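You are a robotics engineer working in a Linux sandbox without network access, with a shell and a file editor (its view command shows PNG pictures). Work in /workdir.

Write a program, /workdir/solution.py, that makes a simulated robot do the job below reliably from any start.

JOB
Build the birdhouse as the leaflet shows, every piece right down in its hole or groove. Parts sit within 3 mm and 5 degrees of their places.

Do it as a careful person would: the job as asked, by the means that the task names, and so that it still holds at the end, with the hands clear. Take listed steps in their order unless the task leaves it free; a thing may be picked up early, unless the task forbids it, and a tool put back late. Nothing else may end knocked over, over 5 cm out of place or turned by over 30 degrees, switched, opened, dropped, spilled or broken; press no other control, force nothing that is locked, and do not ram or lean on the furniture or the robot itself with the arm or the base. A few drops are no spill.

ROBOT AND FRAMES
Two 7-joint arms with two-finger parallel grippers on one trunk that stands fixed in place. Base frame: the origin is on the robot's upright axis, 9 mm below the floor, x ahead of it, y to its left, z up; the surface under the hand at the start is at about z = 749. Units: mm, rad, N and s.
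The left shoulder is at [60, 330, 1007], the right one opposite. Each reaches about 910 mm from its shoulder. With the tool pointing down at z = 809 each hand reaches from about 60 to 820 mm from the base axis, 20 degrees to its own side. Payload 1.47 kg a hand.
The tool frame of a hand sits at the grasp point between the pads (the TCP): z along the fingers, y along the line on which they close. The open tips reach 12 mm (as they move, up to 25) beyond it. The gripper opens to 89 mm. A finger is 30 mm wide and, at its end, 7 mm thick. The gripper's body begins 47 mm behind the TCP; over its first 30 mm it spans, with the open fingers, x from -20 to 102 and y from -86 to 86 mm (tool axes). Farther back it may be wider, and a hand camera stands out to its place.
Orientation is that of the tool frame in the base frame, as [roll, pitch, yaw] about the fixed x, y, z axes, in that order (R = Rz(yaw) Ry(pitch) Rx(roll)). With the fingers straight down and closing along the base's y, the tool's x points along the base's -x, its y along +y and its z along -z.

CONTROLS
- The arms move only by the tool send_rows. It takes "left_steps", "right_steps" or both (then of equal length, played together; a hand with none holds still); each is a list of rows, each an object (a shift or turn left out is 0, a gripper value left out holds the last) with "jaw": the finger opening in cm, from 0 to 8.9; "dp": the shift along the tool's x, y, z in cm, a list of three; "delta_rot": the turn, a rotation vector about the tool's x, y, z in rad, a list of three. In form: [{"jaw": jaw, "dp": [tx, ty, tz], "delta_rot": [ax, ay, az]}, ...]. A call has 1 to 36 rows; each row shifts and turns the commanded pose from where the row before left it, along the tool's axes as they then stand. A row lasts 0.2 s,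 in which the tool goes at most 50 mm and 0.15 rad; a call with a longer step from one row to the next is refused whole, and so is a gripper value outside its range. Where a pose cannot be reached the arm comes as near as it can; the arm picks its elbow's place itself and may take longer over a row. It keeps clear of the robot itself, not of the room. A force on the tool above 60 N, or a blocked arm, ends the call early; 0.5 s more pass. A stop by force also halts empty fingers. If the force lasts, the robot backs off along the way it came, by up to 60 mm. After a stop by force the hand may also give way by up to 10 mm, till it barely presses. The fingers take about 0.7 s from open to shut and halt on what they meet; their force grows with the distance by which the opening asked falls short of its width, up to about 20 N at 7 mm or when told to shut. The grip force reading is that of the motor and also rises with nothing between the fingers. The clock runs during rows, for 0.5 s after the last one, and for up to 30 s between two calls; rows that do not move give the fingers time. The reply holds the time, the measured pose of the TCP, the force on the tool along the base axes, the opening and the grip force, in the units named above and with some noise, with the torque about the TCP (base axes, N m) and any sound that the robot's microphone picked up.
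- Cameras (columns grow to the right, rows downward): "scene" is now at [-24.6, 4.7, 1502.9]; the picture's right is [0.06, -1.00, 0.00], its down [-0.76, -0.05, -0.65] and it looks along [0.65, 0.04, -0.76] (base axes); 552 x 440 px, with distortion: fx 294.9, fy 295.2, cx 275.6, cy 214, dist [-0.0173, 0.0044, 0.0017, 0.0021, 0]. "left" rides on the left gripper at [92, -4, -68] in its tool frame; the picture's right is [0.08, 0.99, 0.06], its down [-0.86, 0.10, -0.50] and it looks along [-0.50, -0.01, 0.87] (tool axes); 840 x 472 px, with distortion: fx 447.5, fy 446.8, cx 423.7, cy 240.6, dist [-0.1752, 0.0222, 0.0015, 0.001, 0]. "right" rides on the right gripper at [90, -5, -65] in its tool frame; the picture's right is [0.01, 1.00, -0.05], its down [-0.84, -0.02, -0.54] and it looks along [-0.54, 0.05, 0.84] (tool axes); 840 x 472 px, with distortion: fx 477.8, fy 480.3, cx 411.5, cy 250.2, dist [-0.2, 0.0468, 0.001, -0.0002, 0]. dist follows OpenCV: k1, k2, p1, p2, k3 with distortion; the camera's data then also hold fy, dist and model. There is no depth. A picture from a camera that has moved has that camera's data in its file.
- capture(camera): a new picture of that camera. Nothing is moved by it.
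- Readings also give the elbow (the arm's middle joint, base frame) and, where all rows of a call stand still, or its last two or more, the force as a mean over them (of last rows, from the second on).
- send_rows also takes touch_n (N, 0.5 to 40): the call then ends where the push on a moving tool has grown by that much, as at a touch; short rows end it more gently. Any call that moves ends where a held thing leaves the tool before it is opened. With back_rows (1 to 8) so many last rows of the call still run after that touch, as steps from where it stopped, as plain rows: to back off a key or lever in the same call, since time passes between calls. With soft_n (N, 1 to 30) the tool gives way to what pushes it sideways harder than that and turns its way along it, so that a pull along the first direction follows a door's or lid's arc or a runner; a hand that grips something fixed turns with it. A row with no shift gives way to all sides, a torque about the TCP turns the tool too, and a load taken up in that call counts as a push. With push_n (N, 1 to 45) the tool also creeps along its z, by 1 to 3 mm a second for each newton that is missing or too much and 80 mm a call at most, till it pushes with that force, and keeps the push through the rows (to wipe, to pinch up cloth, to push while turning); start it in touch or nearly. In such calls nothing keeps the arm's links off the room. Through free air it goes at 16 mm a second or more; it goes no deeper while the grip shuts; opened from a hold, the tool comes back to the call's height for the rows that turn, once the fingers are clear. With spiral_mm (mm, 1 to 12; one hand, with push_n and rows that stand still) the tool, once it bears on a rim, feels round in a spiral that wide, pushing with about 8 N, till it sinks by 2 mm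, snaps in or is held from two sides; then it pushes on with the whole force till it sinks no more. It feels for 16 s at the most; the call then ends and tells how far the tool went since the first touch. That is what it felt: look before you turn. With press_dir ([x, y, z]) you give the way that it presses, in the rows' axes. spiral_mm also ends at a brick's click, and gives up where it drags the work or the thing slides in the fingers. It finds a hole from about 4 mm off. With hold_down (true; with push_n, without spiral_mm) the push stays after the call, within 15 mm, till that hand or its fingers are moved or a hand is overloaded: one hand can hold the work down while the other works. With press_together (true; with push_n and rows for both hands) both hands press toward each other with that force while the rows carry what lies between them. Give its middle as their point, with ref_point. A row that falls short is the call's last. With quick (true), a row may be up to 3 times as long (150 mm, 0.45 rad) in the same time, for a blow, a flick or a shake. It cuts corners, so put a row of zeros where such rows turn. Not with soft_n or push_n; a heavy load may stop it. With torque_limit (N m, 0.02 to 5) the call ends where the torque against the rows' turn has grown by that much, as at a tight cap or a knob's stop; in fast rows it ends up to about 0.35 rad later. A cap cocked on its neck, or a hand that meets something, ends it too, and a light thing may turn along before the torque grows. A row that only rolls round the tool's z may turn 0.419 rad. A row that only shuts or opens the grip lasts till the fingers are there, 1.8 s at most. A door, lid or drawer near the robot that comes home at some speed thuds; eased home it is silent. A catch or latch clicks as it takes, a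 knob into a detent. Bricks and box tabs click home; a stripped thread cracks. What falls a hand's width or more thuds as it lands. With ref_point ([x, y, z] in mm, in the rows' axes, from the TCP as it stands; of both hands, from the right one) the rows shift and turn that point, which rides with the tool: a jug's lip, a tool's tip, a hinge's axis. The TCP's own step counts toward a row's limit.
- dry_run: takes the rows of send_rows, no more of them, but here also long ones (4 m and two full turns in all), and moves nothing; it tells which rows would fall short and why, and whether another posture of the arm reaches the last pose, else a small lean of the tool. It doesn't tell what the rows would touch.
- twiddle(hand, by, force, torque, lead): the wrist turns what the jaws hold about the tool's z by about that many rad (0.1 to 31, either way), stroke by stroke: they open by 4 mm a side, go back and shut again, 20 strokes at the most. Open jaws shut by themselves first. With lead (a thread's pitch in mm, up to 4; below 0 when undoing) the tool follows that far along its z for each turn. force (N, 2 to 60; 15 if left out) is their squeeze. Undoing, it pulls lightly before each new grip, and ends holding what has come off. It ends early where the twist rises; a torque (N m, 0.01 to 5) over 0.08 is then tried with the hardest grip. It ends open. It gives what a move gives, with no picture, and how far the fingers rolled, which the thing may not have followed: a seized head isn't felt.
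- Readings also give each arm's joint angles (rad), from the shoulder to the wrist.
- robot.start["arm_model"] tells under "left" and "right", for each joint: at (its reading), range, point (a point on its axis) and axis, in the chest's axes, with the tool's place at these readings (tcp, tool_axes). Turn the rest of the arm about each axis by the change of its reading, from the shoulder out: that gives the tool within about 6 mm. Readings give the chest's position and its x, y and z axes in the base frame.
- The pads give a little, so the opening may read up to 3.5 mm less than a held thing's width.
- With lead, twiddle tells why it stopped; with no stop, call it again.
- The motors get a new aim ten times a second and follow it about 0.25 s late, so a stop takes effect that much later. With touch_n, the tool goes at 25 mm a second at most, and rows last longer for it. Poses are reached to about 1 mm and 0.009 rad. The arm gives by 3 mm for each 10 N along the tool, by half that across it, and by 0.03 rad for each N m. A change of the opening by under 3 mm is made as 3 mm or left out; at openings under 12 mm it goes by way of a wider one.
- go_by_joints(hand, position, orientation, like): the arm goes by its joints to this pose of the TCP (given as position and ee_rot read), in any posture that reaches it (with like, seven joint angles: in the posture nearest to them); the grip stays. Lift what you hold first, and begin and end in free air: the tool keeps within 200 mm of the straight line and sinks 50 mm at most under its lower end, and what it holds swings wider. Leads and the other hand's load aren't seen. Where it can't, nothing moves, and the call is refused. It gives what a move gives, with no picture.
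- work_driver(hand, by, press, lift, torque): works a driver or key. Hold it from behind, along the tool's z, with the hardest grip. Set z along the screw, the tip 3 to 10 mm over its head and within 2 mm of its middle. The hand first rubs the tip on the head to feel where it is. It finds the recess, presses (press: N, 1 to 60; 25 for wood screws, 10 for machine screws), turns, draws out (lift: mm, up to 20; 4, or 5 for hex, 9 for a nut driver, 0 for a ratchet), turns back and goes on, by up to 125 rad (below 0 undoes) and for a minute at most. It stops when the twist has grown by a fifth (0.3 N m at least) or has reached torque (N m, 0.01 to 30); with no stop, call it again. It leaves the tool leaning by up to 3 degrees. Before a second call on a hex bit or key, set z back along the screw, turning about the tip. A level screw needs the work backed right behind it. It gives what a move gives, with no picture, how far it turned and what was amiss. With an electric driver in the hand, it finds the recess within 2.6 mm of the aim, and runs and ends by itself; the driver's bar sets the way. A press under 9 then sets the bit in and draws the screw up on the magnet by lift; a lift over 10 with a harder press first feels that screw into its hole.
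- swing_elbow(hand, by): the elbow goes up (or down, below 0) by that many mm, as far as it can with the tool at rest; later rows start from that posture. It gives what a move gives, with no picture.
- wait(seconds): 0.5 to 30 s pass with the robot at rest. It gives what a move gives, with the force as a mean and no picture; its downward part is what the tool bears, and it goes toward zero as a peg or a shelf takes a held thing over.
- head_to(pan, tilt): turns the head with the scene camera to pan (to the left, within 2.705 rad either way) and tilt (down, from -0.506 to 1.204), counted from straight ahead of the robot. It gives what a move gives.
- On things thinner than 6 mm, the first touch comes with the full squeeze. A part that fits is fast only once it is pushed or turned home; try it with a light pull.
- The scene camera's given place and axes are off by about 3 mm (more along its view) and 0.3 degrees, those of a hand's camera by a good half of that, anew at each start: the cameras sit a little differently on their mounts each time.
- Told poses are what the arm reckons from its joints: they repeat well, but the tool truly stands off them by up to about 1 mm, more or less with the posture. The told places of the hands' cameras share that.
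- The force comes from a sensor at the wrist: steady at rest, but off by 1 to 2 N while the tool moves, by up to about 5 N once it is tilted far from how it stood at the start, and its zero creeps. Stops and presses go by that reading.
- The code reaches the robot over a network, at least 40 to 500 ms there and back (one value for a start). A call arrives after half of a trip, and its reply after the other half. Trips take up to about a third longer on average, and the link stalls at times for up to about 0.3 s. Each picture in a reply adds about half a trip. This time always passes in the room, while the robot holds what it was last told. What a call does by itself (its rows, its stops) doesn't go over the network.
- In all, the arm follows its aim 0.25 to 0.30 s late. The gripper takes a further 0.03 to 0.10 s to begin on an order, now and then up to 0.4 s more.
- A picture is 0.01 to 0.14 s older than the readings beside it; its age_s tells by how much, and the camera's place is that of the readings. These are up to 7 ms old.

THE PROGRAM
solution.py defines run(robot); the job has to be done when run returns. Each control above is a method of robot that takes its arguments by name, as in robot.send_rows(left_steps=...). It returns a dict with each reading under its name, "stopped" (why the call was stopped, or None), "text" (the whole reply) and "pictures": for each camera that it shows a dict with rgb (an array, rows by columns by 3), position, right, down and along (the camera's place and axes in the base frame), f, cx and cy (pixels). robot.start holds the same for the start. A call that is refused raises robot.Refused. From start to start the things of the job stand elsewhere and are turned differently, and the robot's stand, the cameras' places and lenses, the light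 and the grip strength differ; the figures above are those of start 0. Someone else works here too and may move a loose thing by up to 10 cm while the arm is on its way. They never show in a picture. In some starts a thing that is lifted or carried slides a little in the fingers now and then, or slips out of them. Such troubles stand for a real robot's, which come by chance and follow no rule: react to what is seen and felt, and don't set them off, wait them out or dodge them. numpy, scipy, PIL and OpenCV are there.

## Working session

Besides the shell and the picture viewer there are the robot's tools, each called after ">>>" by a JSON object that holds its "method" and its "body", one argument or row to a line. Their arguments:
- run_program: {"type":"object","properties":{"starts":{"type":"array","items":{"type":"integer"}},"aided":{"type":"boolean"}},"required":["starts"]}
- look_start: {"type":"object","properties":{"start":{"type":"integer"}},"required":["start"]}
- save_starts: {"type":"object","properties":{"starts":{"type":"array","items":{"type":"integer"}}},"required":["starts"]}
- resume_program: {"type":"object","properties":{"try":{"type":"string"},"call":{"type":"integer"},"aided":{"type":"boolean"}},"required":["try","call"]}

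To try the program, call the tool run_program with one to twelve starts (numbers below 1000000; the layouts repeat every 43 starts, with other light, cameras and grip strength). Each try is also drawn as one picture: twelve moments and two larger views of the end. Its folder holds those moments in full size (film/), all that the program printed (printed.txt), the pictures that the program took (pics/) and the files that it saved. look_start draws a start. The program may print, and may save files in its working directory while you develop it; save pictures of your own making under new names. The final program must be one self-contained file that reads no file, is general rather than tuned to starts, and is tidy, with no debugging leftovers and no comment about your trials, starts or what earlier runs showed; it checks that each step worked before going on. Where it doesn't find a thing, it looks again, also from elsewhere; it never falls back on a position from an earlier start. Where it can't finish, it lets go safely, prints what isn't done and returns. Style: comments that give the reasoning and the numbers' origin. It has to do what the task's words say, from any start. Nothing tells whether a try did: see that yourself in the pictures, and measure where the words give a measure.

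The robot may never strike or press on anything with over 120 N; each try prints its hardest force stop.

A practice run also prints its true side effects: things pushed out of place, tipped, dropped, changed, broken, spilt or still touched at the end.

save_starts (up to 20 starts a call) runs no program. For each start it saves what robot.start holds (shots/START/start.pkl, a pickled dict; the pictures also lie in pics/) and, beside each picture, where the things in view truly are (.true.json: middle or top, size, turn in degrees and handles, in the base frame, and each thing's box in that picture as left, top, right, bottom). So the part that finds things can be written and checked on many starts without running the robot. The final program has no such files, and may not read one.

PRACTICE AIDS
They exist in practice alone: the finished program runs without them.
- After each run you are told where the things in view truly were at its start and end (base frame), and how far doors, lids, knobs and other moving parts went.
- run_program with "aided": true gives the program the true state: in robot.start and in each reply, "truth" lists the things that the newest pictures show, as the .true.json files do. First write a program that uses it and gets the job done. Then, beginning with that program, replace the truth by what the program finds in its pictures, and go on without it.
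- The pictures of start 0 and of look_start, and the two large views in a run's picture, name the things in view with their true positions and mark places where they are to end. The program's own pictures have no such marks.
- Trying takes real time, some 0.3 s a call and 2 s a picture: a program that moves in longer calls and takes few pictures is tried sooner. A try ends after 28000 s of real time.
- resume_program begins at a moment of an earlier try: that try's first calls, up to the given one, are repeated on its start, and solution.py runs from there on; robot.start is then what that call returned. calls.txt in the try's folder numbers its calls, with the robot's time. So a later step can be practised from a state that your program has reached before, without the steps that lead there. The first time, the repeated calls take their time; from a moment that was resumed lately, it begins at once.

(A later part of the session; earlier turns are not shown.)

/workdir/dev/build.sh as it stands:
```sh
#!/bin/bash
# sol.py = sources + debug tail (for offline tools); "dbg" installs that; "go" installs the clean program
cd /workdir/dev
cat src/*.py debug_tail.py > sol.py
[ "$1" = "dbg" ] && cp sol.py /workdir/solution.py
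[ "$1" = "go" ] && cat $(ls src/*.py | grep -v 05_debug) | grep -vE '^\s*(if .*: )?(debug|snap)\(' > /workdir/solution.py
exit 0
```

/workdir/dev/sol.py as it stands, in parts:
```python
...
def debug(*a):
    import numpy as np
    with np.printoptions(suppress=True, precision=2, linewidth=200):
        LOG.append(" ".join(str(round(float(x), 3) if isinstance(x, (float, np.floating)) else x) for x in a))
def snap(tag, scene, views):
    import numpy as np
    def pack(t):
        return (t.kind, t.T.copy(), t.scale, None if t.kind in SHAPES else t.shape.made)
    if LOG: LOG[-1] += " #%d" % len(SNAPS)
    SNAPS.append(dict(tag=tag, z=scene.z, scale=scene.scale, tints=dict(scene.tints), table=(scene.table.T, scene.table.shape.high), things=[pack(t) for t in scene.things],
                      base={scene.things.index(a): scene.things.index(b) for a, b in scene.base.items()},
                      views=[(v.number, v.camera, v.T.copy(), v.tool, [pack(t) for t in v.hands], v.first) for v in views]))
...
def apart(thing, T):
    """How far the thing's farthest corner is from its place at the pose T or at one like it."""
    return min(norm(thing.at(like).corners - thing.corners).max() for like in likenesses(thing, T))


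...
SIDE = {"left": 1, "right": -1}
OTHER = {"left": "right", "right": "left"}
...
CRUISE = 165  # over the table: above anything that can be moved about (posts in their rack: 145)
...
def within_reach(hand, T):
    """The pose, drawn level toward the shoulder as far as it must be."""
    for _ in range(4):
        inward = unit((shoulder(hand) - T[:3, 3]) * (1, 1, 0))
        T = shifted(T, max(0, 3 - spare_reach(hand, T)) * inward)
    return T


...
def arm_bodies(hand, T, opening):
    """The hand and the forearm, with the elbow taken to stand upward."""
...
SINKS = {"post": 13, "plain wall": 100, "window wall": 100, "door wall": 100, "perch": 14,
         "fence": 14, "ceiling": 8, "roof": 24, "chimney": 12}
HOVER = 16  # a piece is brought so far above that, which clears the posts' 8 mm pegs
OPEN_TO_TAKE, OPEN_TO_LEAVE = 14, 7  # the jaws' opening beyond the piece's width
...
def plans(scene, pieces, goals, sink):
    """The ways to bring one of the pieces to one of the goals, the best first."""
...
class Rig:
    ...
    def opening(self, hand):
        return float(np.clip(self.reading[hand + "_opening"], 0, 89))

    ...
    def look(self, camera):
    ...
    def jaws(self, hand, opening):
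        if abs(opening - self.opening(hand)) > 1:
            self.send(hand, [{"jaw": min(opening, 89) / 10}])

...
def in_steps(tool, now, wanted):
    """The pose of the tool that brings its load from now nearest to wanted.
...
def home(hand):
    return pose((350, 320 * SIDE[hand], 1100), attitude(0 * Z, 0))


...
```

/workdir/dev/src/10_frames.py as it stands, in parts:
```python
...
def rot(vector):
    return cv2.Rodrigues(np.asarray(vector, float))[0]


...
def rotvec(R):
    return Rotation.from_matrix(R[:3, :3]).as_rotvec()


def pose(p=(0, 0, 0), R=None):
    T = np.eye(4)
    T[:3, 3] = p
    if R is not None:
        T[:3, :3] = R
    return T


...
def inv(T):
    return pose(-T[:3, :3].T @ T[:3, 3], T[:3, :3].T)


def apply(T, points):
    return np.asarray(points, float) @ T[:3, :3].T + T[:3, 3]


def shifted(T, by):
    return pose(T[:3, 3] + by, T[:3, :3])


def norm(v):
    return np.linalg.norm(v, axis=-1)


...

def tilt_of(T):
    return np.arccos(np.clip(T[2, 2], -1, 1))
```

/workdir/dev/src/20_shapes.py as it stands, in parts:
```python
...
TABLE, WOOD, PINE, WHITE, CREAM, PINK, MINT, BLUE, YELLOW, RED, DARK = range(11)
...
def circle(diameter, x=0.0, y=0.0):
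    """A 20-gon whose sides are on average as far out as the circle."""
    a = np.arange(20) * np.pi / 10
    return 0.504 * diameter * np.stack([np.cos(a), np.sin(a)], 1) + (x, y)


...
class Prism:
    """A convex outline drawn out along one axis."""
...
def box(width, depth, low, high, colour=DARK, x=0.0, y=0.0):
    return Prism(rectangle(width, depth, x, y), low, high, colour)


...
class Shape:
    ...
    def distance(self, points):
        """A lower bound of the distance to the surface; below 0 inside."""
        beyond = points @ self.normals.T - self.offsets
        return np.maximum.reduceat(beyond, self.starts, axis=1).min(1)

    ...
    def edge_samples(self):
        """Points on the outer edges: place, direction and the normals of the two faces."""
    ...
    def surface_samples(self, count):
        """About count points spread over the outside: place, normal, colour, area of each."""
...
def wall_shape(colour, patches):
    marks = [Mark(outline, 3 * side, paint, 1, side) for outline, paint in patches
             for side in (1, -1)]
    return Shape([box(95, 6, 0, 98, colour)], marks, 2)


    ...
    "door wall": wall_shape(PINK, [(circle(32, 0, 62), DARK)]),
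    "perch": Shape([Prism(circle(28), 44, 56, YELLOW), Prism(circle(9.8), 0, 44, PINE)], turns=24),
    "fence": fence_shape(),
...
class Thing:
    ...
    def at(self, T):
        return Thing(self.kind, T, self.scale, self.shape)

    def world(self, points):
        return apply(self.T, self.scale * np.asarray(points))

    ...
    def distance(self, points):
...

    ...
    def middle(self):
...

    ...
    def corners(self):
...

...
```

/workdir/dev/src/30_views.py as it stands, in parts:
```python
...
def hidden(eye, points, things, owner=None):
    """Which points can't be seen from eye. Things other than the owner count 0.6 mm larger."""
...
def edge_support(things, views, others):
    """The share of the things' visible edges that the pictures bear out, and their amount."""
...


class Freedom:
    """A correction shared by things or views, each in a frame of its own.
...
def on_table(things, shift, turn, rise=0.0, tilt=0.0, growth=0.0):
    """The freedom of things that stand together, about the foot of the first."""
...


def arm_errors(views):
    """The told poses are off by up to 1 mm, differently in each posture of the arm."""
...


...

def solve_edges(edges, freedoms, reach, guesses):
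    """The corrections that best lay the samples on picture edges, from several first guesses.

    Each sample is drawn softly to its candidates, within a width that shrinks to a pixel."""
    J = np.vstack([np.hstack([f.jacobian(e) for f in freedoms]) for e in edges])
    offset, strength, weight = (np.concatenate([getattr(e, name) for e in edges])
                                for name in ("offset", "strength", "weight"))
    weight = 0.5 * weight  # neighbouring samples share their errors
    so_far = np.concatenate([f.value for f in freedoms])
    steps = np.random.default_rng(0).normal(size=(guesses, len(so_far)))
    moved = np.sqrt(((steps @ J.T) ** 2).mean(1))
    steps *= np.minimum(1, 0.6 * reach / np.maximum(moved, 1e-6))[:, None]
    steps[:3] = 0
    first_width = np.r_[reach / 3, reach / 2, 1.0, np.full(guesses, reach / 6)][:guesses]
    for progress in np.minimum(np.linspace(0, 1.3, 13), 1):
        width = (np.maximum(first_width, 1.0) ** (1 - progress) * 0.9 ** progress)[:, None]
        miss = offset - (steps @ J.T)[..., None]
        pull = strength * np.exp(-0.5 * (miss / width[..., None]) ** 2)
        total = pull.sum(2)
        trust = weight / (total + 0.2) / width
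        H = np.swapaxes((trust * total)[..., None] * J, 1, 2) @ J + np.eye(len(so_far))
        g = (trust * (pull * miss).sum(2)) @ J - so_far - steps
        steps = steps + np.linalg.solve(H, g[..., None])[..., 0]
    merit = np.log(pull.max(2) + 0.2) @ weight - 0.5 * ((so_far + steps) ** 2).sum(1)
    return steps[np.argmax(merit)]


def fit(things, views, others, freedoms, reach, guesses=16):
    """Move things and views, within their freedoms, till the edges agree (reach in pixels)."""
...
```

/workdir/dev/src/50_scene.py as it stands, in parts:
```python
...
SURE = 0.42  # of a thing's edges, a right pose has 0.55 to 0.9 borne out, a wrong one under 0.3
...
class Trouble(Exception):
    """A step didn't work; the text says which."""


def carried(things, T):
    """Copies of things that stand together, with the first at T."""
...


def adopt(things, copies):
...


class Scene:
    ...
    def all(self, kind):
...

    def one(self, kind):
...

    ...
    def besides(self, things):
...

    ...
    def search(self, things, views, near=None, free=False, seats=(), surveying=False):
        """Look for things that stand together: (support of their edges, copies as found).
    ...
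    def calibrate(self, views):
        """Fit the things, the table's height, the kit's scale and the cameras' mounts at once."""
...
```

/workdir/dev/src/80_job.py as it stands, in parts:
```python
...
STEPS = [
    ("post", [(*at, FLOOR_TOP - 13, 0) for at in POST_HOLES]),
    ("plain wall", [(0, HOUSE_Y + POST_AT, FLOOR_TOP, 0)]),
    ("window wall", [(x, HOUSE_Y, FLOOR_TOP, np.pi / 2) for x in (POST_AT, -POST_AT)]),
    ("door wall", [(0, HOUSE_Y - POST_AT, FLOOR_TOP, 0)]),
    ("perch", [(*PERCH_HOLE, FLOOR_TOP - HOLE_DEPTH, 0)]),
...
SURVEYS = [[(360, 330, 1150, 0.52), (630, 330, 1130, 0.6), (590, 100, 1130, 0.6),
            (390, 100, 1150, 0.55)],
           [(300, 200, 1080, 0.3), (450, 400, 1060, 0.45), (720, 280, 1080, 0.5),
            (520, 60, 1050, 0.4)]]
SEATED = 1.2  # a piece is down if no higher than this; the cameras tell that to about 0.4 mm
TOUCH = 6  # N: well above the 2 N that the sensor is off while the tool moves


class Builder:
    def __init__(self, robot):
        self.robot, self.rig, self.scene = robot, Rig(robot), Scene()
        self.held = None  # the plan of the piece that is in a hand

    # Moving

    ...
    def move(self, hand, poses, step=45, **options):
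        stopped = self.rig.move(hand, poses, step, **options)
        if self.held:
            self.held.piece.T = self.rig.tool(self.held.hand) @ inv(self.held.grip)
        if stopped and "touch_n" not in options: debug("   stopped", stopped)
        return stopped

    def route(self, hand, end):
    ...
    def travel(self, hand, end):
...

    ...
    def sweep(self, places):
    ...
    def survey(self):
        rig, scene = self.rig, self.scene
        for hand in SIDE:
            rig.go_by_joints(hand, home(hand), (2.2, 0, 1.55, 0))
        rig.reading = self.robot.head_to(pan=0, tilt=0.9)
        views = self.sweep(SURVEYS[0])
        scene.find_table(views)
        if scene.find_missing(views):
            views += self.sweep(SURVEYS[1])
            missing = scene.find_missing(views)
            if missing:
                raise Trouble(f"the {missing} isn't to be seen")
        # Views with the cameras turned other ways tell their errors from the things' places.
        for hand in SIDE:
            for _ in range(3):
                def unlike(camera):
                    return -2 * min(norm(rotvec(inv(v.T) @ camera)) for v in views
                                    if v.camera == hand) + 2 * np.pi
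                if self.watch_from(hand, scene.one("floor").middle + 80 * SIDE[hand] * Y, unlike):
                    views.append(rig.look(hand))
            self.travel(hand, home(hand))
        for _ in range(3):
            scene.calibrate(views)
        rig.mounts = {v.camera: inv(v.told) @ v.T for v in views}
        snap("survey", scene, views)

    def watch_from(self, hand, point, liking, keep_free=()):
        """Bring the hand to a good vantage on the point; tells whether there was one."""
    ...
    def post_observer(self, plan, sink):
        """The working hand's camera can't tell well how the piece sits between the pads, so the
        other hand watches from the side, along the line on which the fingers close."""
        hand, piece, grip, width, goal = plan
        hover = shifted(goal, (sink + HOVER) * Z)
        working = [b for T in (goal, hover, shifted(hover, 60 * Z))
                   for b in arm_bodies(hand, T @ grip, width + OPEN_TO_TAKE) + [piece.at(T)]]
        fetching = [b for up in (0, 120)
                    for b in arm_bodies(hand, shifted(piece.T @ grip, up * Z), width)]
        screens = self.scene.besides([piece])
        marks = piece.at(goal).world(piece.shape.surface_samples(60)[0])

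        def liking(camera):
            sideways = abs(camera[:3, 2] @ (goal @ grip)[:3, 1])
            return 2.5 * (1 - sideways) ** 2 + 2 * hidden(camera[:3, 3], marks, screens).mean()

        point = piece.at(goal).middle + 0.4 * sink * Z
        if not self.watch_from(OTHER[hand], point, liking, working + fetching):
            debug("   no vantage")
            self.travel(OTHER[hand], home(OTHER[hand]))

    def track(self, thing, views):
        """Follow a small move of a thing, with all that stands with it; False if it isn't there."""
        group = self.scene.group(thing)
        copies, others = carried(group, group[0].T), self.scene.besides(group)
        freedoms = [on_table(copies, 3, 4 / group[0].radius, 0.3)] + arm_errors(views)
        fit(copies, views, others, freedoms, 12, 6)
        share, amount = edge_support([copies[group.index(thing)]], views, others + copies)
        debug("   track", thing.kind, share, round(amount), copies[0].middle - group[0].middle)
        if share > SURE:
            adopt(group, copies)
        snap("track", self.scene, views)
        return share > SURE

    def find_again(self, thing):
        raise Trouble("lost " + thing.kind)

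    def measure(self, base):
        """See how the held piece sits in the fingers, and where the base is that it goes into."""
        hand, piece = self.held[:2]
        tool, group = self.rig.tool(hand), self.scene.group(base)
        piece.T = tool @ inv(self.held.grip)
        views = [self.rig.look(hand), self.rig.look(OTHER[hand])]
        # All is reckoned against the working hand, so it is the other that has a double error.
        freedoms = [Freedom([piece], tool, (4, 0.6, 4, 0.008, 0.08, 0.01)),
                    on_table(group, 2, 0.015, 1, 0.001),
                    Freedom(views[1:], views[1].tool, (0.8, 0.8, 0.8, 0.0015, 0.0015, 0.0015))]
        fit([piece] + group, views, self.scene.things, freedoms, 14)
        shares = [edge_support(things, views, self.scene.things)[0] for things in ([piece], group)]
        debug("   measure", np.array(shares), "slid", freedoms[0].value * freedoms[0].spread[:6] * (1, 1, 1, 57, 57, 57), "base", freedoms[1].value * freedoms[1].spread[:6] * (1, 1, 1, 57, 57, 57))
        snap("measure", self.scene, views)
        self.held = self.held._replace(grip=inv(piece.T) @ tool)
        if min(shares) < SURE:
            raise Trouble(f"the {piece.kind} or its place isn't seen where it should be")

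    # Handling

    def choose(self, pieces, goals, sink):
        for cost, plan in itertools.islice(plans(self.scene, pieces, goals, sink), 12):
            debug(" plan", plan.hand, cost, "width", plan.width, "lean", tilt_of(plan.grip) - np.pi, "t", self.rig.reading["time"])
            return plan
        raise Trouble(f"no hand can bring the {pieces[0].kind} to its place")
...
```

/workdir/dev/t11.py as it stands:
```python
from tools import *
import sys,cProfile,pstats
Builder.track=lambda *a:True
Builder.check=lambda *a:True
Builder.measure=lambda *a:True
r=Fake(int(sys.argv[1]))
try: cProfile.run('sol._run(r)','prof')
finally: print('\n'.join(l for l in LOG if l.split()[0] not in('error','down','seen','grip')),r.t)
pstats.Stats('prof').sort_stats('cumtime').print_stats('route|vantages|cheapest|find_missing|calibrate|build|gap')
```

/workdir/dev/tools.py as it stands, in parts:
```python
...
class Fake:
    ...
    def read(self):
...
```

View /workdir/dev/a.png

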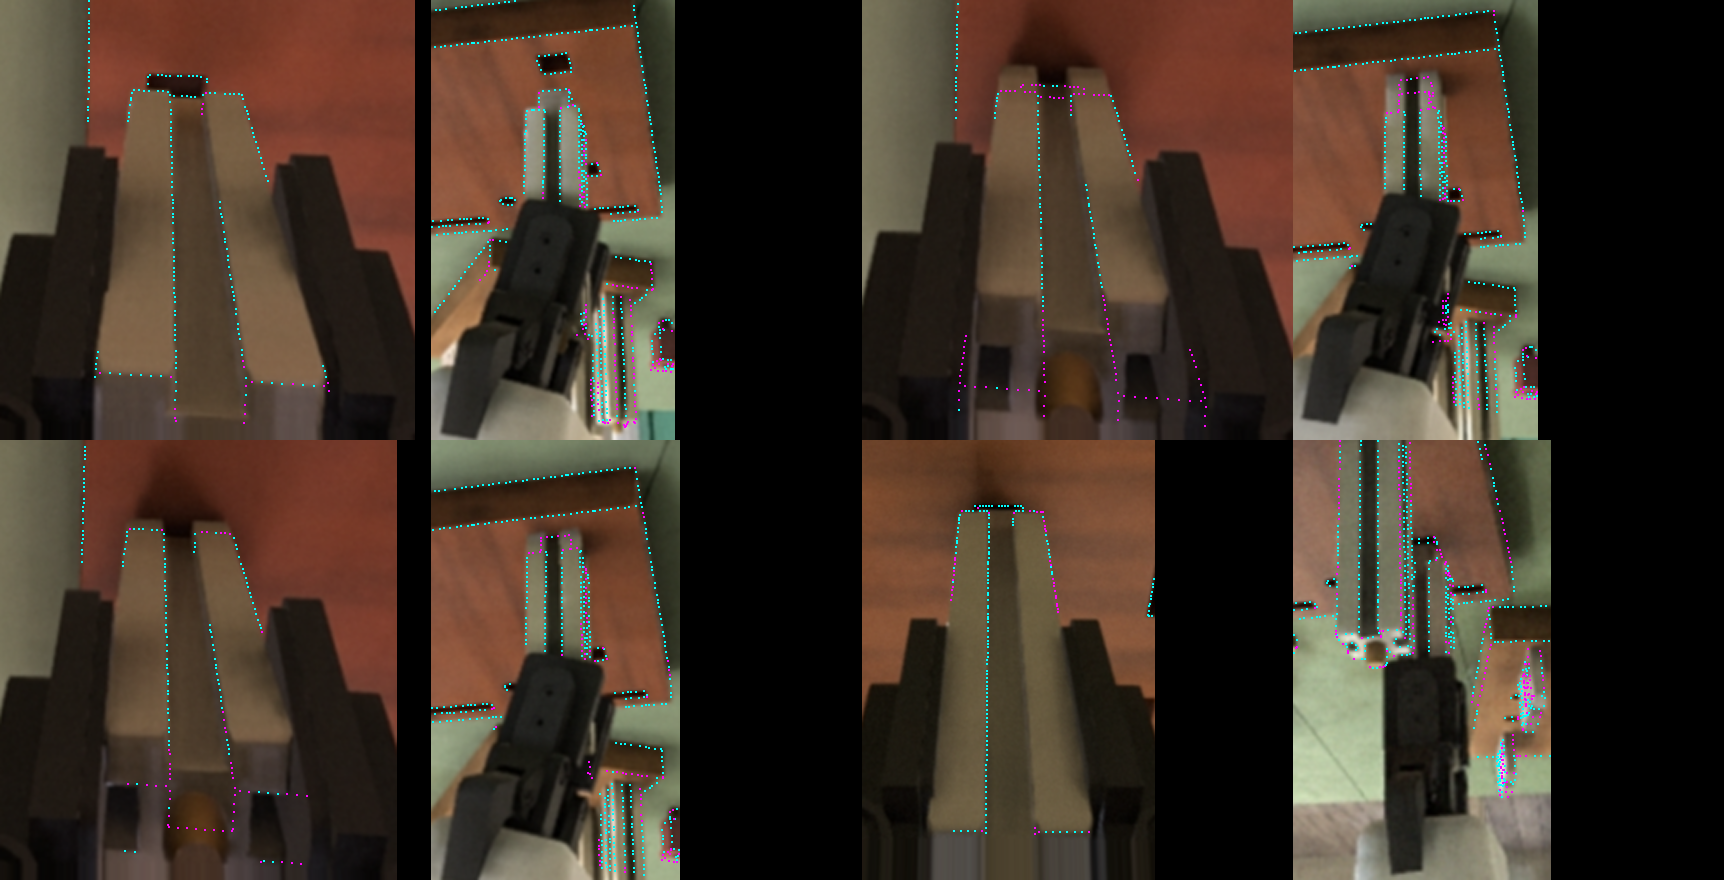

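```bash
cd /workdir/dev
python - <<'EOF'
p='src/20_shapes.py';s=open(p).read()
s=s.replace("Prism(circle(9.8), 0, 44, PINE)","Prism(circle(10), 0, 44, PINE)").replace("box(95, 6, 0, 98, colour)","box(95, 6, 0, 98.6, colour)")
open(p,'w').write(s)
p='src/30_views.py';s=open(p).read()
s=s.replace('''def solve_edges(''','''def settle_mounts(views):
    """Give all views of a camera their mean correction, and return it for each camera."""
    mounts = {}
    for camera in {v.camera for v in views}:
        own = [inv(v.told) @ v.T for v in views if v.camera == camera]
        mounts[camera] = pose(np.mean(own, 0)[:3, 3], rot(np.mean([rotvec(T) for T in own], 0)))
    for view in views:
        view.T = view.told @ mounts[view.camera]
    return mounts


def solve_edges(''')
open(p,'w').write(s)
p='src/10_frames.py';s=open(p).read()
s=s.replace("def tilt_of(T):",'''def level_move(a, b):
    """The shift and the turn about z that best take the points a to the points b."""
    u, v = a - a.mean(0), b - b.mean(0)
    R = rot(np.arctan2(np.cross(u, v)[:, 2].sum(), (u * v)[:, :2].sum()) * Z)
    return pose((b.mean(0) - R @ a.mean(0)) * (1, 1, 0), R)


def tilt_of(T):''')
open(p,'w').write(s)
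p='src/80_job.py';s=open(p).read()
s=s.replace('''        # Views with the cameras turned''','''        rig.mounts = settle_mounts(views)
        # Views with the cameras turned''')
s=s.replace('''            scene.calibrate(views)
        rig.mounts = {v.camera: inv(v.told) @ v.T for v in views}
''','''            scene.calibrate(views)
            rig.mounts = settle_mounts(views)
''')
s=s.replace('''        marks = piece.at(goal).world(piece.shape.surface_samples(60)[0])
''','''        marks = piece.at(shifted(goal, sink * Z)).world(piece.shape.surface_samples(60)[0])
        marks = marks[marks[:, 2] <= np.median(marks[:, 2])]
''').replace("+ 2 * hidden(camera","+ 4 * hidden(camera")
s=s.replace('''SEATED = 1.2  # a piece is down if no higher than this; the cameras tell that to about 0.4 mm
TOUCH = 6  # N: well above the 2 N that the sensor is off while the tool moves
''','''TOUCH = 6  # N: well above the 2 N that the sensor is off while the tool moves
PUSH = 12  # N: enough for a chamfer to bend the arm by half a millimetre, and half the pads' hold
''')
s=s.replace('''        self.held = None  # the plan of the piece that is in a hand
''','''        self.held = None  # the plan of the piece that is in a hand
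        self.seats = {}  # for each piece that is built in, its place in the floor's frame
''')
a=s.index("    def track(");
s=s[:a]+'''    def find_again(self, thing, seats=()):
        """Look for a thing round where it was last, and at the seats; then on all the table."""
        scene, rig = self.scene, self.rig
        debug("   FIND AGAIN", thing.kind, thing.middle)
        spot = np.r_[thing.middle[:2], scene.z + 20]
        views = []
        for hand in sorted(SIDE, key=lambda hand: norm(rig.tool(hand)[:3, 3] - spot)):
            for _ in range(2):
                def unlike(camera):
                    return 4 * max([1 + camera[:3, 2] @ v.T[:3, 2] for v in views], default=0)
                if self.watch_from(hand, spot, unlike):
                    views.append(rig.look(hand))
            self.travel(hand, home(hand))
        if not scene.refind(thing, views + [rig.look("scene")], (spot, 220), seats):
            if not scene.refind(thing, self.sweep(SURVEYS[0] + SURVEYS[1]), None, seats):
                raise Stuck(f"the {thing.kind} isn't to be seen any more")

    def measure(self, base, carriers):
        """See how the held piece sits in the fingers, and where the things are that it goes on."""
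        hand, piece = self.held[:2]
        tool, things = self.rig.tool(hand), self.scene.things
        group = self.scene.group(base) if base else []
        piece.T = before = tool @ inv(self.held.grip)
        views = [self.rig.look(hand), self.rig.look(OTHER[hand])]
        between_pads = (3, 0.6, 3, 0.008, 0.06, 0.01)
        # All is reckoned against the working hand, so it is the other that has a double error.
        freedoms = [Freedom(views[1:], views[1].tool, (0.8, 0.8, 0.8, 0.0015, 0.0015, 0.0015))]
        if group:
            freedoms.append(on_table(group, 2, 0.015, 1))
            fit(group, views, things, freedoms, 12, 6)

        def slid(down, swing):
            copy = piece.at(shifted(tool @ pose(R=rot(swing * Y)) @ inv(tool) @ before, -down * Z))
            fit([copy], views, self.scene.besides([piece]), [Freedom([copy], tool, between_pads)], 12, 6)
            share = edge_support([copy], views, self.scene.besides([piece]))[0]
            return share - 0.02 * (apart(copy, before) > 3), copy.T

        fits = [slid(down, 0) for down in range(-4, 32, 4)]
        if max(share for share, _ in fits) < 0.55:
            fits += [slid(down, swing) for down in range(0, 32, 6)
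                     for swing in (0.12, -0.12, 0.25, -0.25, 0.4, -0.4)]
        piece.T = max(fits, key=lambda result: result[0])[1]
        freedoms += [Freedom([piece], tool, between_pads)]
        freedoms += [on_table([t], 0.4, 0.4 / t.shape.high[0]) for t in carriers]  # their play
        fit([piece] + group, views, things, freedoms, 5)
        shares = [edge_support(some, views, things)[0] for some in ([piece], group) if some]
        debug("   measure", np.array(shares), "slid", apply(piece.T @ inv(before), tool[:3, 3]) - tool[:3, 3], np.degrees(rotvec(piece.T @ inv(before))), "SLID" * int(apart(piece, before) > 4))
        snap("measure", self.scene, views)
        self.held = self.held._replace(grip=inv(piece.T) @ tool)
        if min(shares) < SURE:
            raise Trouble(f"the {piece.kind} or its place isn't seen where it should be")

    # Handling

    def choose(self, pieces, goals, sink):
        for cost, plan in itertools.islice(plans(self.scene, pieces, goals, sink), 12):
            debug(" plan", plan.hand, cost, "width", plan.width, "lean", tilt_of(plan.grip) - np.pi, "t", self.rig.reading["time"])
            return plan
        raise Stuck(f"no hand can bring the {pieces[0].kind} to its place")

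    def take(self, plan):
        rig, scene = self.rig, self.scene
        hand, piece, grip, width, _ = plan
        tips = arm_bodies(hand, piece.T @ grip, width)[0].corners[:, 2].min()
        over = piece.corners[:, 2].max() + 15 - tips  # raised by this, the fingers are above it
        high, planned = max(over + 15, scene.z + CRUISE - tips), piece.T
        self.travel(hand, shifted(planned @ grip, high * Z))
        for up in (high, over):
            if up < high:
                self.move(hand, [within_reach(hand, shifted(piece.T @ grip, up * Z))])
            if not scene.track(piece, [rig.look(hand)]):
                self.find_again(piece)
                raise Trouble(f"the {piece.kind} wasn't where it had been")
            if apart(piece, planned) > 6:
                raise Trouble(f"the {piece.kind} has shifted")
        rig.jaws(hand, width + OPEN_TO_TAKE)
        tool = rig.tool(hand)
        if self.move(hand, [in_steps(tool, tool, piece.T @ grip)], 5, touch_n=TOUCH):
            self.move(hand, [tool], 10)
            raise Trouble(f"the fingers met something on their way to the {piece.kind}")
        rig.jaws(hand, 0)
        debug("   grip", rig.opening(hand), width, rig.reading[hand + "_contact_force"], "off", rig.tool(hand)[:3, 3] - (piece.T @ grip)[:3, 3])
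        self.held = plan._replace(grip=inv(piece.T) @ rig.tool(hand))
        if not self.holds():
            self.leave()
            raise Trouble(f"the fingers missed the {piece.kind}")
        scene.base.pop(piece, None)
        self.move(hand, [shifted(rig.tool(hand), 20 * Z)], 5)

    def holds(self):
        """The pads give, so the opening may read up to 3.5 mm under the piece's width."""
        return -3.6 < self.rig.opening(self.held.hand) - self.held.width < 2.5

    def bearing_points(self, piece, seat):
        """Where a piece at its seat touches the built-in pieces, in the floor's frame."""
        rim = piece.at(seat).world(piece.shape.edge_samples()[0])
        near = {t: rim[t.at(own).distance(rim) < 2] for t, own in self.seats.items()}
        return {t: points for t, points in near.items() if len(points)}

    def insert(self, base, seat, sink):
        """Put the held piece right down at the seat: a pose on the base, or else on the table."""
        rig, (hand, piece) = self.rig, self.held[:2]
        bearings = self.bearing_points(piece, seat) if base and base.kind == "floor" else {}

        def goal():
            if not bearings:
                return base.T @ seat if base else seat
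            # The pieces that carry it have half a millimetre of play each.
            drawn = apply(base.T, np.vstack(list(bearings.values())))
            seen = np.vstack([apply(t.T @ inv(self.seats[t]), p) for t, p in bearings.items()])
            return level_move(drawn, seen) @ base.T @ seat

        def error():
            return piece.T[:3, 3] - goal()[:3, 3]

        def line_up(height):
            for _ in range(3):
                tool = rig.tool(hand)
                better = in_steps(tool, piece.T, shifted(goal(), height * Z))
                if np.allclose(better[:2], tool[:2], atol=1e-3) and abs(error()[2] - height) < 2:
                    break
                self.move(hand, [better], 8)

        def lower(height, step, **options):
            return self.move(hand, [shifted(rig.tool(hand), (height - error()[2]) * Z)], step,
                             **options)

        self.travel(hand, shifted(goal() @ self.held.grip, (sink + HOVER) * Z))
        self.measure(base, bearings)
        for attempt in range(5):
            if error()[2] < sink + 2:
                lower(sink + 4, 6)
            if norm(error()[:2]) > 3:
                line_up(max(error()[2], sink + 10))
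            line_up(sink + 4)
            self.measure(base, bearings)
            if error()[2] > sink + 1:
                line_up(sink + 4)
            debug("   error", error(), np.degrees(rotvec(piece.T @ inv(goal()))))
            stopped = sink > 15 and (lower(sink - 5, 1.5, touch_n=PUSH) or lower(5, 4, touch_n=PUSH))
            if not stopped:
                lower(-2.5, 1.5, touch_n=PUSH)
            debug("   down", error(), np.degrees(rotvec(piece.T @ inv(goal()))), rig.reading[hand + "_contact_force"], bool(rig.reading["stopped"]))
            self.measure(base, bearings)
            debug("   seen", error(), np.degrees(rotvec(piece.T @ inv(goal()))))
            if error()[2] < 2.5:
                return
            debug("   MISSED")
        lower(sink + 10, 6)
        raise Trouble(f"the {piece.kind} doesn't go in")

    def leave(self):
        """Let go, and draw the fingers straight up."""
        hand, self.held = self.held.hand, None
        self.rig.jaws(hand, max(13, self.rig.opening(hand) + OPEN_TO_LEAVE))
        self.move(hand, [within_reach(hand, shifted(self.rig.tool(hand), up * Z))
                         for up in (20, 40, 60, 90)], 20)
        self.rig.jaws(hand, 89)

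    def check(self, piece, base, seat):
        """Whether the piece, let go of, sits at its seat."""
        group = [t for t in self.scene.group(base) if t is not piece]
        views = [self.rig.look(hand) for hand in SIDE]
        freedoms = [Freedom([piece], piece.T, (1.5, 1.5, 2, 0.03, 0.03, 0.04)),
                    on_table(group, 2, 0.015, 0.3)] + arm_errors(views)
        fit([piece] + group, views, self.scene.things, freedoms, 10)
        share = edge_support([piece], views, self.scene.things)[0]
        off = piece.T[:3, 3] - (base.T @ seat)[:3, 3]
        debug("   check", share, off, np.degrees(rotvec(piece.T @ inv(base.T @ seat))))
        snap("check", self.scene, views)
        return share > SURE and norm(off) < 2.5

    def put_in(self, kind, place):
        scene, floor = self.scene, self.scene.one("floor")
        sink = SINKS[kind] * scene.scale
        pieces = [t for t in scene.all(kind) if t not in self.seats]
        plan = self.choose(pieces, [floor.seat(*place)], sink)
        piece, origin, seat = plan.piece, plan.piece.T, inv(floor.T) @ plan.goal
        self.post_observer(plan, sink)
        try:
            self.take(plan)
            self.insert(floor, seat, sink)
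        except Dropped:
            self.leave()
            self.find_again(piece, [origin, plan.goal])
            raise
        self.leave()
        if not self.check(piece, floor, seat):
            raise Stuck(f"the {kind} isn't seated")
        drawn = piece.at(floor.T @ seat)
        piece.T = level_move(drawn.corners, piece.corners) @ drawn.T
        self.seats[piece], scene.base[piece] = seat, floor

    def build(self):
        self.survey()
        for kind, places in STEPS:
            for place in places:
                for attempt in range(6):
                    debug(kind, place[:2])
                    try:
                        self.put_in(kind, place)
                        break
                    except Trouble as trouble:
                        debug("   TROUBLE", trouble)
                        print(trouble)
                        if self.held:
                            raise
                else:
                    raise Stuck("too many tries")
        for hand in SIDE:
            self.travel(hand, home(hand))
        debug("DONE")
        print("done")


def run(robot):
    Builder(robot).build()
'''
s=s.replace('''            self.held.piece.T = self.rig.tool(self.held.hand) @ inv(self.held.grip)
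''','''            self.held.piece.T = self.rig.tool(self.held.hand) @ inv(self.held.grip)
            if self.rig.opening(self.held.hand) < min(3, self.held.width - 3):
                raise Dropped(f"the {self.held.piece.kind} slipped out of the fingers")
''')
open(p,'w').write(s)
p='src/50_scene.py';s=open(p).read()
s=s.replace('''    """A step didn't work; the text says which."""
''','''    """A step didn't work, and may be tried again."""


class Dropped(Trouble):
    """The piece has left the fingers."""


class Stuck(Exception):
    """The job can't be finished."""
''')
s=s.rstrip('\n')+'''

    def track(self, thing, views):
        """Follow a small move of a thing, with all that stands with it; False if it isn't there."""
        group = self.group(thing)
        copies, others = carried(group, group[0].T), self.besides(group)
        askew = tilt_of(group[0].T) > 0.05
        spread = (3, 3, 0.3, 0.01 * askew, 0.01 * askew, 4 / group[0].radius)
        fit(copies, views, others, [Freedom(copies, pose(group[0].middle), spread)], 12, 6)
        share, amount = edge_support([copies[group.index(thing)]], views, others + copies)
        debug("   track", thing.kind, share, round(amount), copies[0].middle - group[0].middle)
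        if share > SURE:
            adopt(group, copies)
        snap("track", self, views)
        return share > SURE

    def refind(self, thing, views, near, seats):
        """Find a thing that was moved, alone or in its rack, or that fell."""
        snap("refind", self, views)
        group = self.group(thing)
        if len(group) > 1:
            if not self.track(group[0], views):
                share, copies = self.search(group, views, near)
                debug("   refound", group[0].kind, share, copies[0].middle)
                if share < SURE:
                    return False
                adopt(group, copies)
            if self.track(thing, views):
                return True
            del self.base[thing]
        share, (copy,) = max((self.search([thing], views, near, free, seats) for free in (False, True)),
                             key=lambda result: result[0])
        debug("   refound", thing.kind, share, copy.middle, tilt_of(copy.T))
        if share > SURE:
            thing.T = copy.T
        snap("refind", self, views)
        return share > SURE


'''
open(p,'w').write(s)
EOF
sed -i 's/^Builder.track=/Scene.track=/' t11.py
./build.sh dbg; python t11.py 2 2>&1 | grep -v unwound | tail -22 | head -9
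```

```text
 plan left 0.027 width 20.706 lean 0.0 t 467.8
chimney (0, 26)
 plan right 0.253 width 24.47 lean 0.0 t 502.6
DONE 540.9999999999925
Mon Jan  4 23:15:49 2027    prof

         20819159 function calls (20818029 primitive calls) in 60.208 seconds

   Ordered by: cumulative time
```

>>> {"method": "run_program", "body": {
  "starts": [0,1,2,3,5,9]
}}

```text
start 0: the program ran to its end; ended at 540 s after 311 calls; force stops 0; side effects: none; picture: runs/012_start0/film.png
truly, at the start (base frame, mm): birdhouse floor middle [609.0, 4.0, 760.0], turned -107.0 degrees; grooved corner post middle [697.0, -204.0, 818.0], turned 107.0 degrees; grooved corner post middle [715.0, -264.0, 818.0], turned 107.0 degrees; grooved corner post middle [734.0, -325.0, 818.0], turned -161.0 degrees; grooved corner post middle [753.0, -385.0, 818.0], turned 107.0 degrees; pink door wall middle [616.0, 374.0, 806.0], turned 105.0 degrees; cream window wall middle [647.0, 256.0, 806.0], turned 105.0 degrees; green plain wall middle [730.0, 277.0, 806.0], turned 105.0 degrees; cream window wall middle [699.0, 396.0, 806.0], turned 105.0 degrees; picket fence middle [622.0, -236.0, 784.0], turned 107.0 degrees; picket fence middle [673.0, -401.0, 784.0], turned 107.0 degrees; yellow perch middle [821.0, -414.0, 776.0], turned -172.0 degrees; pine ceiling board middle [519.0, -285.0, 765.0], turned 109.0 degrees; blue roof middle [487.0, 237.0, 791.0], turned 99.0 degrees; red chimney middle [802.0, -331.0, 771.0], turned 8.0 degrees; post block middle [684.0, -307.0, 761.0], turned -73.0 degrees
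truly, at the end (base frame, mm): birdhouse floor middle [609.0, 4.0, 760.0], turned -107.0 degrees; grooved corner post middle [667.0, -70.0, 816.0], turned 163.0 degrees; grooved corner post middle [699.0, 30.0, 816.0], turned -108.0 degrees; grooved corner post middle [567.0, -38.0, 816.0], turned -17.0 degrees; grooved corner post middle [599.0, 63.0, 816.0], turned 163.0 degrees; pink door wall middle [583.0, 13.0, 817.0], turned 72.0 degrees; cream window wall middle [617.0, -54.0, 817.0], turned 162.0 degrees; green plain wall middle [683.0, -20.0, 817.0], turned 73.0 degrees; cream window wall middle [649.0, 46.0, 817.0], turned 162.0 degrees; picket fence middle [622.0, -236.0, 784.0], turned 107.0 degrees; picket fence middle [673.0, -401.0, 784.0], turned 107.0 degrees; yellow perch middle [553.0, 22.0, 784.0], turned 170.0 degrees; pine ceiling board middle [519.0, -285.0, 765.0], turned 109.0 degrees; blue roof middle [487.0, 237.0, 791.0], turned 99.0 degrees; red chimney middle [802.0, -331.0, 771.0], turned 8.0 degrees; wall block middle [673.0, 326.0, 761.0], turned -76.0 degrees
727, in build
    self.put_in(kind, place)
    ~~~~~~~~~~~^^^^^^^^^^^^^
  File "solution.py", line 1715, in put_in
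    raise Stuck(f"the {kind} isn't seated")
<run_path>.Stuck: the perch isn't seated

cpu 62 pics 105 calls 311

start 1: the program ran to its end; ended at 611 s after 374 calls; force stops 0; side effects: house perch is still touched; picture: runs/012_start1/film.png
truly, at the start (base frame, mm): birdhouse floor middle [503.0, 20.0, 760.0], turned 13.0 degrees; grooved corner post middle [680.0, -228.0, 824.0], turned 86.0 degrees; grooved corner post middle [675.0, -297.0, 824.0], turned 86.0 degrees; grooved corner post middle [671.0, -366.0, 824.0], turned 86.0 degrees; grooved corner post middle [666.0, -435.0, 824.0], turned 86.0 degrees; pink door wall middle [661.0, 368.0, 811.0], turned 78.0 degrees; cream window wall middle [569.0, 388.0, 811.0], turned 78.0 degrees; green plain wall middle [632.0, 237.0, 811.0], turned 78.0 degrees; cream window wall middle [540.0, 257.0, 811.0], turned 78.0 degrees; picket fence middle [591.0, -231.0, 787.0], turned 86.0 degrees; picket fence middle [578.0, -419.0, 787.0], turned 86.0 degrees; yellow perch middle [443.0, -383.0, 778.0], turned -6.0 degrees; pine ceiling board middle [448.0, -240.0, 766.0], turned -103.0 degrees; blue roof middle [413.0, 291.0, 795.0], turned -111.0 degrees; red chimney middle [501.0, -439.0, 773.0], turned -108.0 degrees; post block middle [626.0, -328.0, 761.0], turned -94.0 degrees
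truly, at the end (base frame, mm): birdhouse floor middle [503.0, 21.0, 760.0], turned 13.0 degrees; grooved corner post middle [541.0, 116.0, 822.0], turned 13.0 degrees; grooved corner post middle [428.0, 91.0, 822.0], turned 103.0 degrees; grooved corner post middle [453.0, -22.0, 822.0], turned 102.0 degrees; grooved corner post middle [566.0, 3.0, 822.0], turned -167.0 degrees; pink door wall middle [509.0, -10.0, 824.0], turned 13.0 degrees; cream window wall middle [554.0, 59.0, 824.0], turned -77.0 degrees; green plain wall middle [485.0, 103.0, 824.0], turned 12.0 degrees; cream window wall middle [441.0, 35.0, 824.0], turned -78.0 degrees; picket fence middle [591.0, -231.0, 787.0], turned 86.0 degrees; picket fence middle [578.0, -419.0, 787.0], turned 86.0 degrees; yellow perch middle [518.0, -48.0, 812.0], turned -96.0 degrees; pine ceiling board middle [448.0, -240.0, 766.0], turned -103.0 degrees; blue roof middle [413.0, 291.0, 795.0], turned -111.0 degrees; red chimney middle [501.0, -439.0, 773.0], turned -108.0 degrees; birdhouse leaflet middle [829.0, -92.0, 874.0], turned -92.0 degrees
the perch doesn't go in
nsert(floor, seat, sink)
    ~~~~~~~~~~~^^^^^^^^^^^^^^^^^^^
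  File "solution.py", line 1676, in insert
    raise Trouble(f"the {piece.kind} doesn't go in")
<run_path>.Trouble: the perch doesn't go in

cpu 73 pics 119 calls 374

start 2: the program ran to its end; ended at 546 s after 348 calls; force stops 0; side effects: house perch is still touched; picture: runs/012_start2/film.png
truly, at the start (base frame, mm): birdhouse floor middle [518.0, -11.0, 749.0], turned 12.0 degrees; grooved corner post middle [728.0, -169.0, 806.0], turned 91.0 degrees; grooved corner post middle [730.0, -231.0, 806.0], turned 91.0 degrees; grooved corner post middle [731.0, -293.0, 806.0], turned 91.0 degrees; grooved corner post middle [732.0, -355.0, 806.0], turned 91.0 degrees; pink door wall middle [658.0, 302.0, 795.0], turned 107.0 degrees; cream window wall middle [623.0, 417.0, 795.0], turned -73.0 degrees; green plain wall middle [542.0, 393.0, 795.0], turned -73.0 degrees; cream window wall middle [577.0, 277.0, 795.0], turned 107.0 degrees; picket fence middle [648.0, -179.0, 773.0], turned -89.0 degrees; picket fence middle [652.0, -348.0, 773.0], turned 91.0 degrees; yellow perch middle [583.0, -268.0, 765.0], turned 51.0 degrees; pine ceiling board middle [420.0, -232.0, 755.0], turned 76.0 degrees; blue roof middle [409.0, 312.0, 780.0], turned -81.0 degrees; red chimney middle [457.0, -360.0, 760.0], turned 170.0 degrees; post block middle [688.0, -263.0, 750.0], turned -89.0 degrees
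truly, at the end (base frame, mm): birdhouse floor middle [518.0, -11.0, 749.0], turned 12.0 degrees; grooved corner post middle [473.0, -49.0, 804.0], turned 102.0 degrees; grooved corner post middle [574.0, -27.0, 804.0], turned 12.0 degrees; grooved corner post middle [553.0, 75.0, 804.0], turned 14.0 degrees; grooved corner post middle [452.0, 52.0, 804.0], turned 103.0 degrees; pink door wall middle [524.0, -38.0, 806.0], turned -168.0 degrees; cream window wall middle [463.0, 2.0, 806.0], turned -78.0 degrees; green plain wall middle [503.0, 63.0, 806.0], turned 12.0 degrees; cream window wall middle [564.0, 24.0, 806.0], turned 102.0 degrees; picket fence middle [649.0, -179.0, 773.0], turned -89.0 degrees; picket fence middle [652.0, -348.0, 773.0], turned 91.0 degrees; yellow perch middle [532.0, -71.0, 797.0], turned -28.0 degrees; pine ceiling board middle [420.0, -232.0, 755.0], turned 76.0 degrees; blue roof middle [409.0, 312.0, 780.0], turned -81.0 degrees; red chimney middle [457.0, -360.0, 760.0], turned 170.0 degrees; post block middle [688.0, -263.0, 750.0], turned -89.0 degrees
the perch doesn't go in
nsert(floor, seat, sink)
    ~~~~~~~~~~~^^^^^^^^^^^^^^^^^^^
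  File "solution.py", line 1676, in insert
    raise Trouble(f"the {piece.kind} doesn't go in")
<run_path>.Trouble: the perch doesn't go in

cpu 73 pics 119 calls 348

start 3: the program ran to its end; ended at 617 s after 360 calls; force stops 0; side effects: house fence is still touched; picture: runs/012_start3/film.png
truly, at the start (base frame, mm): birdhouse floor middle [603.0, -155.0, 755.0], turned -105.0 degrees; grooved corner post middle [684.0, 19.0, 817.0], turned -98.0 degrees; grooved corner post middle [694.0, 86.0, 817.0], turned -98.0 degrees; grooved corner post middle [704.0, 153.0, 817.0], turned 169.0 degrees; grooved corner post middle [714.0, 220.0, 817.0], turned -98.0 degrees; pink door wall middle [659.0, -529.0, 804.0], turned 78.0 degrees; cream window wall middle [686.0, -400.0, 804.0], turned 78.0 degrees; green plain wall middle [595.0, -381.0, 804.0], turned 78.0 degrees; cream window wall middle [568.0, -510.0, 804.0], turned 78.0 degrees; picket fence middle [772.0, 15.0, 781.0], turned -98.0 degrees; picket fence middle [799.0, 198.0, 781.0], turned -98.0 degrees; pine ceiling board middle [462.0, -408.0, 761.0], turned -29.0 degrees; blue roof middle [561.0, 142.0, 789.0], turned -15.0 degrees; red chimney middle [719.0, -556.0, 767.0], turned -101.0 degrees
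truly, at the end (base frame, mm): birdhouse floor middle [603.0, -155.0, 755.0], turned -105.0 degrees; grooved corner post middle [669.0, -231.0, 815.0], turned 165.0 degrees; grooved corner post middle [698.0, -121.0, 815.0], turned 165.0 degrees; grooved corner post middle [589.0, -93.0, 815.0], turned 165.0 degrees; grooved corner post middle [560.0, -202.0, 815.0], turned -15.0 degrees; pink door wall middle [575.0, -148.0, 817.0], turned -105.0 degrees; cream window wall middle [644.0, -107.0, 817.0], turned -15.0 degrees; green plain wall middle [684.0, -176.0, 817.0], turned 75.0 degrees; cream window wall middle [615.0, -217.0, 817.0], turned 166.0 degrees; picket fence middle [772.0, 15.0, 781.0], turned -98.0 degrees; picket fence middle [503.0, -182.0, 779.0], turned -105.0 degrees; yellow perch middle [541.0, -139.0, 781.0], turned 10.0 degrees; pine ceiling board middle [462.0, -408.0, 761.0], turned -29.0 degrees; blue roof middle [561.0, 142.0, 789.0], turned -15.0 degrees; red chimney middle [719.0, -556.0, 767.0], turned -101.0 degrees; wall block middle [627.0, -455.0, 756.0], turned 78.0 degrees
the fence or its place isn't seen where it should be

  File "solution.py", line 1577, in measure
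    raise Trouble(f"the {piece.kind} or its place isn't seen where it should be")
<run_path>.Trouble: the fence or its place isn't seen where it should be

cpu 72 pics 117 calls 360

start 5: the program ran to its end; ended at 349 s after 187 calls; force stops 0; side effects: none; picture: runs/012_start5/film.png
truly, at the start (base frame, mm): birdhouse floor middle [566.0, 110.0, 759.0], turned 28.0 degrees; grooved corner post middle [712.0, -77.0, 816.0], turned 88.0 degrees; grooved corner post middle [709.0, -138.0, 816.0], turned 87.0 degrees; grooved corner post middle [706.0, -200.0, 816.0], turned 87.0 degrees; grooved corner post middle [703.0, -262.0, 816.0], turned 87.0 degrees; pink door wall middle [708.0, 384.0, 804.0], turned 121.0 degrees; cream window wall middle [574.0, 444.0, 804.0], turned 121.0 degrees; green plain wall middle [636.0, 341.0, 804.0], turned 121.0 degrees; cream window wall middle [647.0, 487.0, 804.0], turned 121.0 degrees; picket fence middle [632.0, -81.0, 783.0], turned 87.0 degrees; picket fence middle [624.0, -250.0, 783.0], turned 87.0 degrees; yellow perch middle [786.0, -386.0, 775.0], turned 6.0 degrees; pine ceiling board middle [503.0, -243.0, 764.0], turned -79.0 degrees; blue roof middle [441.0, 375.0, 790.0], turned -12.0 degrees; red chimney middle [803.0, -179.0, 770.0], turned -177.0 degrees; post block middle [666.0, -167.0, 760.0], turned -93.0 degrees
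truly, at the end (base frame, mm): birdhouse floor middle [566.0, 110.0, 759.0], turned 28.0 degrees; grooved corner post middle [533.0, 62.0, 814.0], turned 118.0 degrees; grooved corner post middle [625.0, 109.0, 814.0], turned 28.0 degrees; grooved corner post middle [485.0, 153.0, 814.0], turned 27.0 degrees; grooved corner post middle [577.0, 200.0, 814.0], turned 28.0 degrees; pink door wall middle [708.0, 384.0, 804.0], turned 121.0 degrees; cream window wall middle [574.0, 444.0, 804.0], turned 121.0 degrees; green plain wall middle [532.0, 176.0, 815.0], turned -153.0 degrees; cream window wall middle [647.0, 487.0, 804.0], turned 121.0 degrees; picket fence middle [632.0, -81.0, 783.0], turned 87.0 degrees; picket fence middle [624.0, -250.0, 783.0], turned 87.0 degrees; yellow perch middle [786.0, -386.0, 775.0], turned 6.0 degrees; pine ceiling board middle [503.0, -243.0, 764.0], turned -79.0 degrees; blue roof middle [441.0, 375.0, 790.0], turned -12.0 degrees; red chimney middle [803.0, -179.0, 770.0], turned -177.0 degrees; post block middle [666.0, -167.0, 760.0], turned -93.0 degrees
in build
    self.put_in(kind, place)
    ~~~~~~~~~~~^^^^^^^^^^^^^
  File "solution.py", line 1715, in put_in
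    raise Stuck(f"the {kind} isn't seated")
<run_path>.Stuck: the plain wall isn't seated

cpu 51 pics 65 calls 187

start 9: the program ran to its end; ended at 899 s after 489 calls; force stops 0; side effects: none; picture: runs/012_start9/film.png
truly, at the start (base frame, mm): birdhouse floor middle [612.0, -59.0, 756.0], turned -86.0 degrees; grooved corner post middle [774.0, -278.0, 819.0], turned 69.0 degrees; grooved corner post middle [750.0, -342.0, 819.0], turned 69.0 degrees; grooved corner post middle [726.0, -406.0, 819.0], turned 69.0 degrees; grooved corner post middle [702.0, -471.0, 819.0], turned 69.0 degrees; pink door wall middle [744.0, 298.0, 806.0], turned 83.0 degrees; cream window wall middle [651.0, 309.0, 806.0], turned 83.0 degrees; green plain wall middle [635.0, 177.0, 806.0], turned 83.0 degrees; cream window wall middle [727.0, 166.0, 806.0], turned 83.0 degrees; picket fence middle [688.0, -256.0, 782.0], turned 69.0 degrees; picket fence middle [622.0, -431.0, 782.0], turned 69.0 degrees; yellow perch middle [440.0, -50.0, 773.0], turned -41.0 degrees; pine ceiling board middle [509.0, -330.0, 761.0], turned -104.0 degrees; blue roof middle [498.0, 289.0, 790.0], turned -1.0 degrees; red chimney middle [646.0, -368.0, 780.0], turned 69.0 degrees; wall block middle [689.0, 238.0, 757.0], turned -97.0 degrees
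truly, at the end (base frame, mm): birdhouse floor middle [612.0, -59.0, 756.0], turned -86.0 degrees; grooved corner post middle [578.0, -4.0, 816.0], turned 94.0 degrees; grooved corner post middle [586.0, -118.0, 816.0], turned 3.0 degrees; grooved corner post middle [692.0, 4.0, 816.0], turned 4.0 degrees; pink door wall middle [583.0, -61.0, 818.0], turned -86.0 degrees; cream window wall middle [635.0, 0.0, 818.0], turned -176.0 degrees; picket fence middle [526.0, -116.0, 780.0], turned 94.0 degrees; picket fence middle [519.0, -13.0, 780.0], turned 94.0 degrees; yellow perch middle [549.0, -64.0, 782.0], turned 0.0 degrees; pine ceiling board middle [640.0, -58.0, 888.0], turned -86.0 degrees; blue roof middle [640.0, -59.0, 926.0], turned 94.0 degrees; red chimney middle [641.0, -58.0, 983.0], turned 94.0 degrees
done
cpu 101 pics 163 calls 489
```

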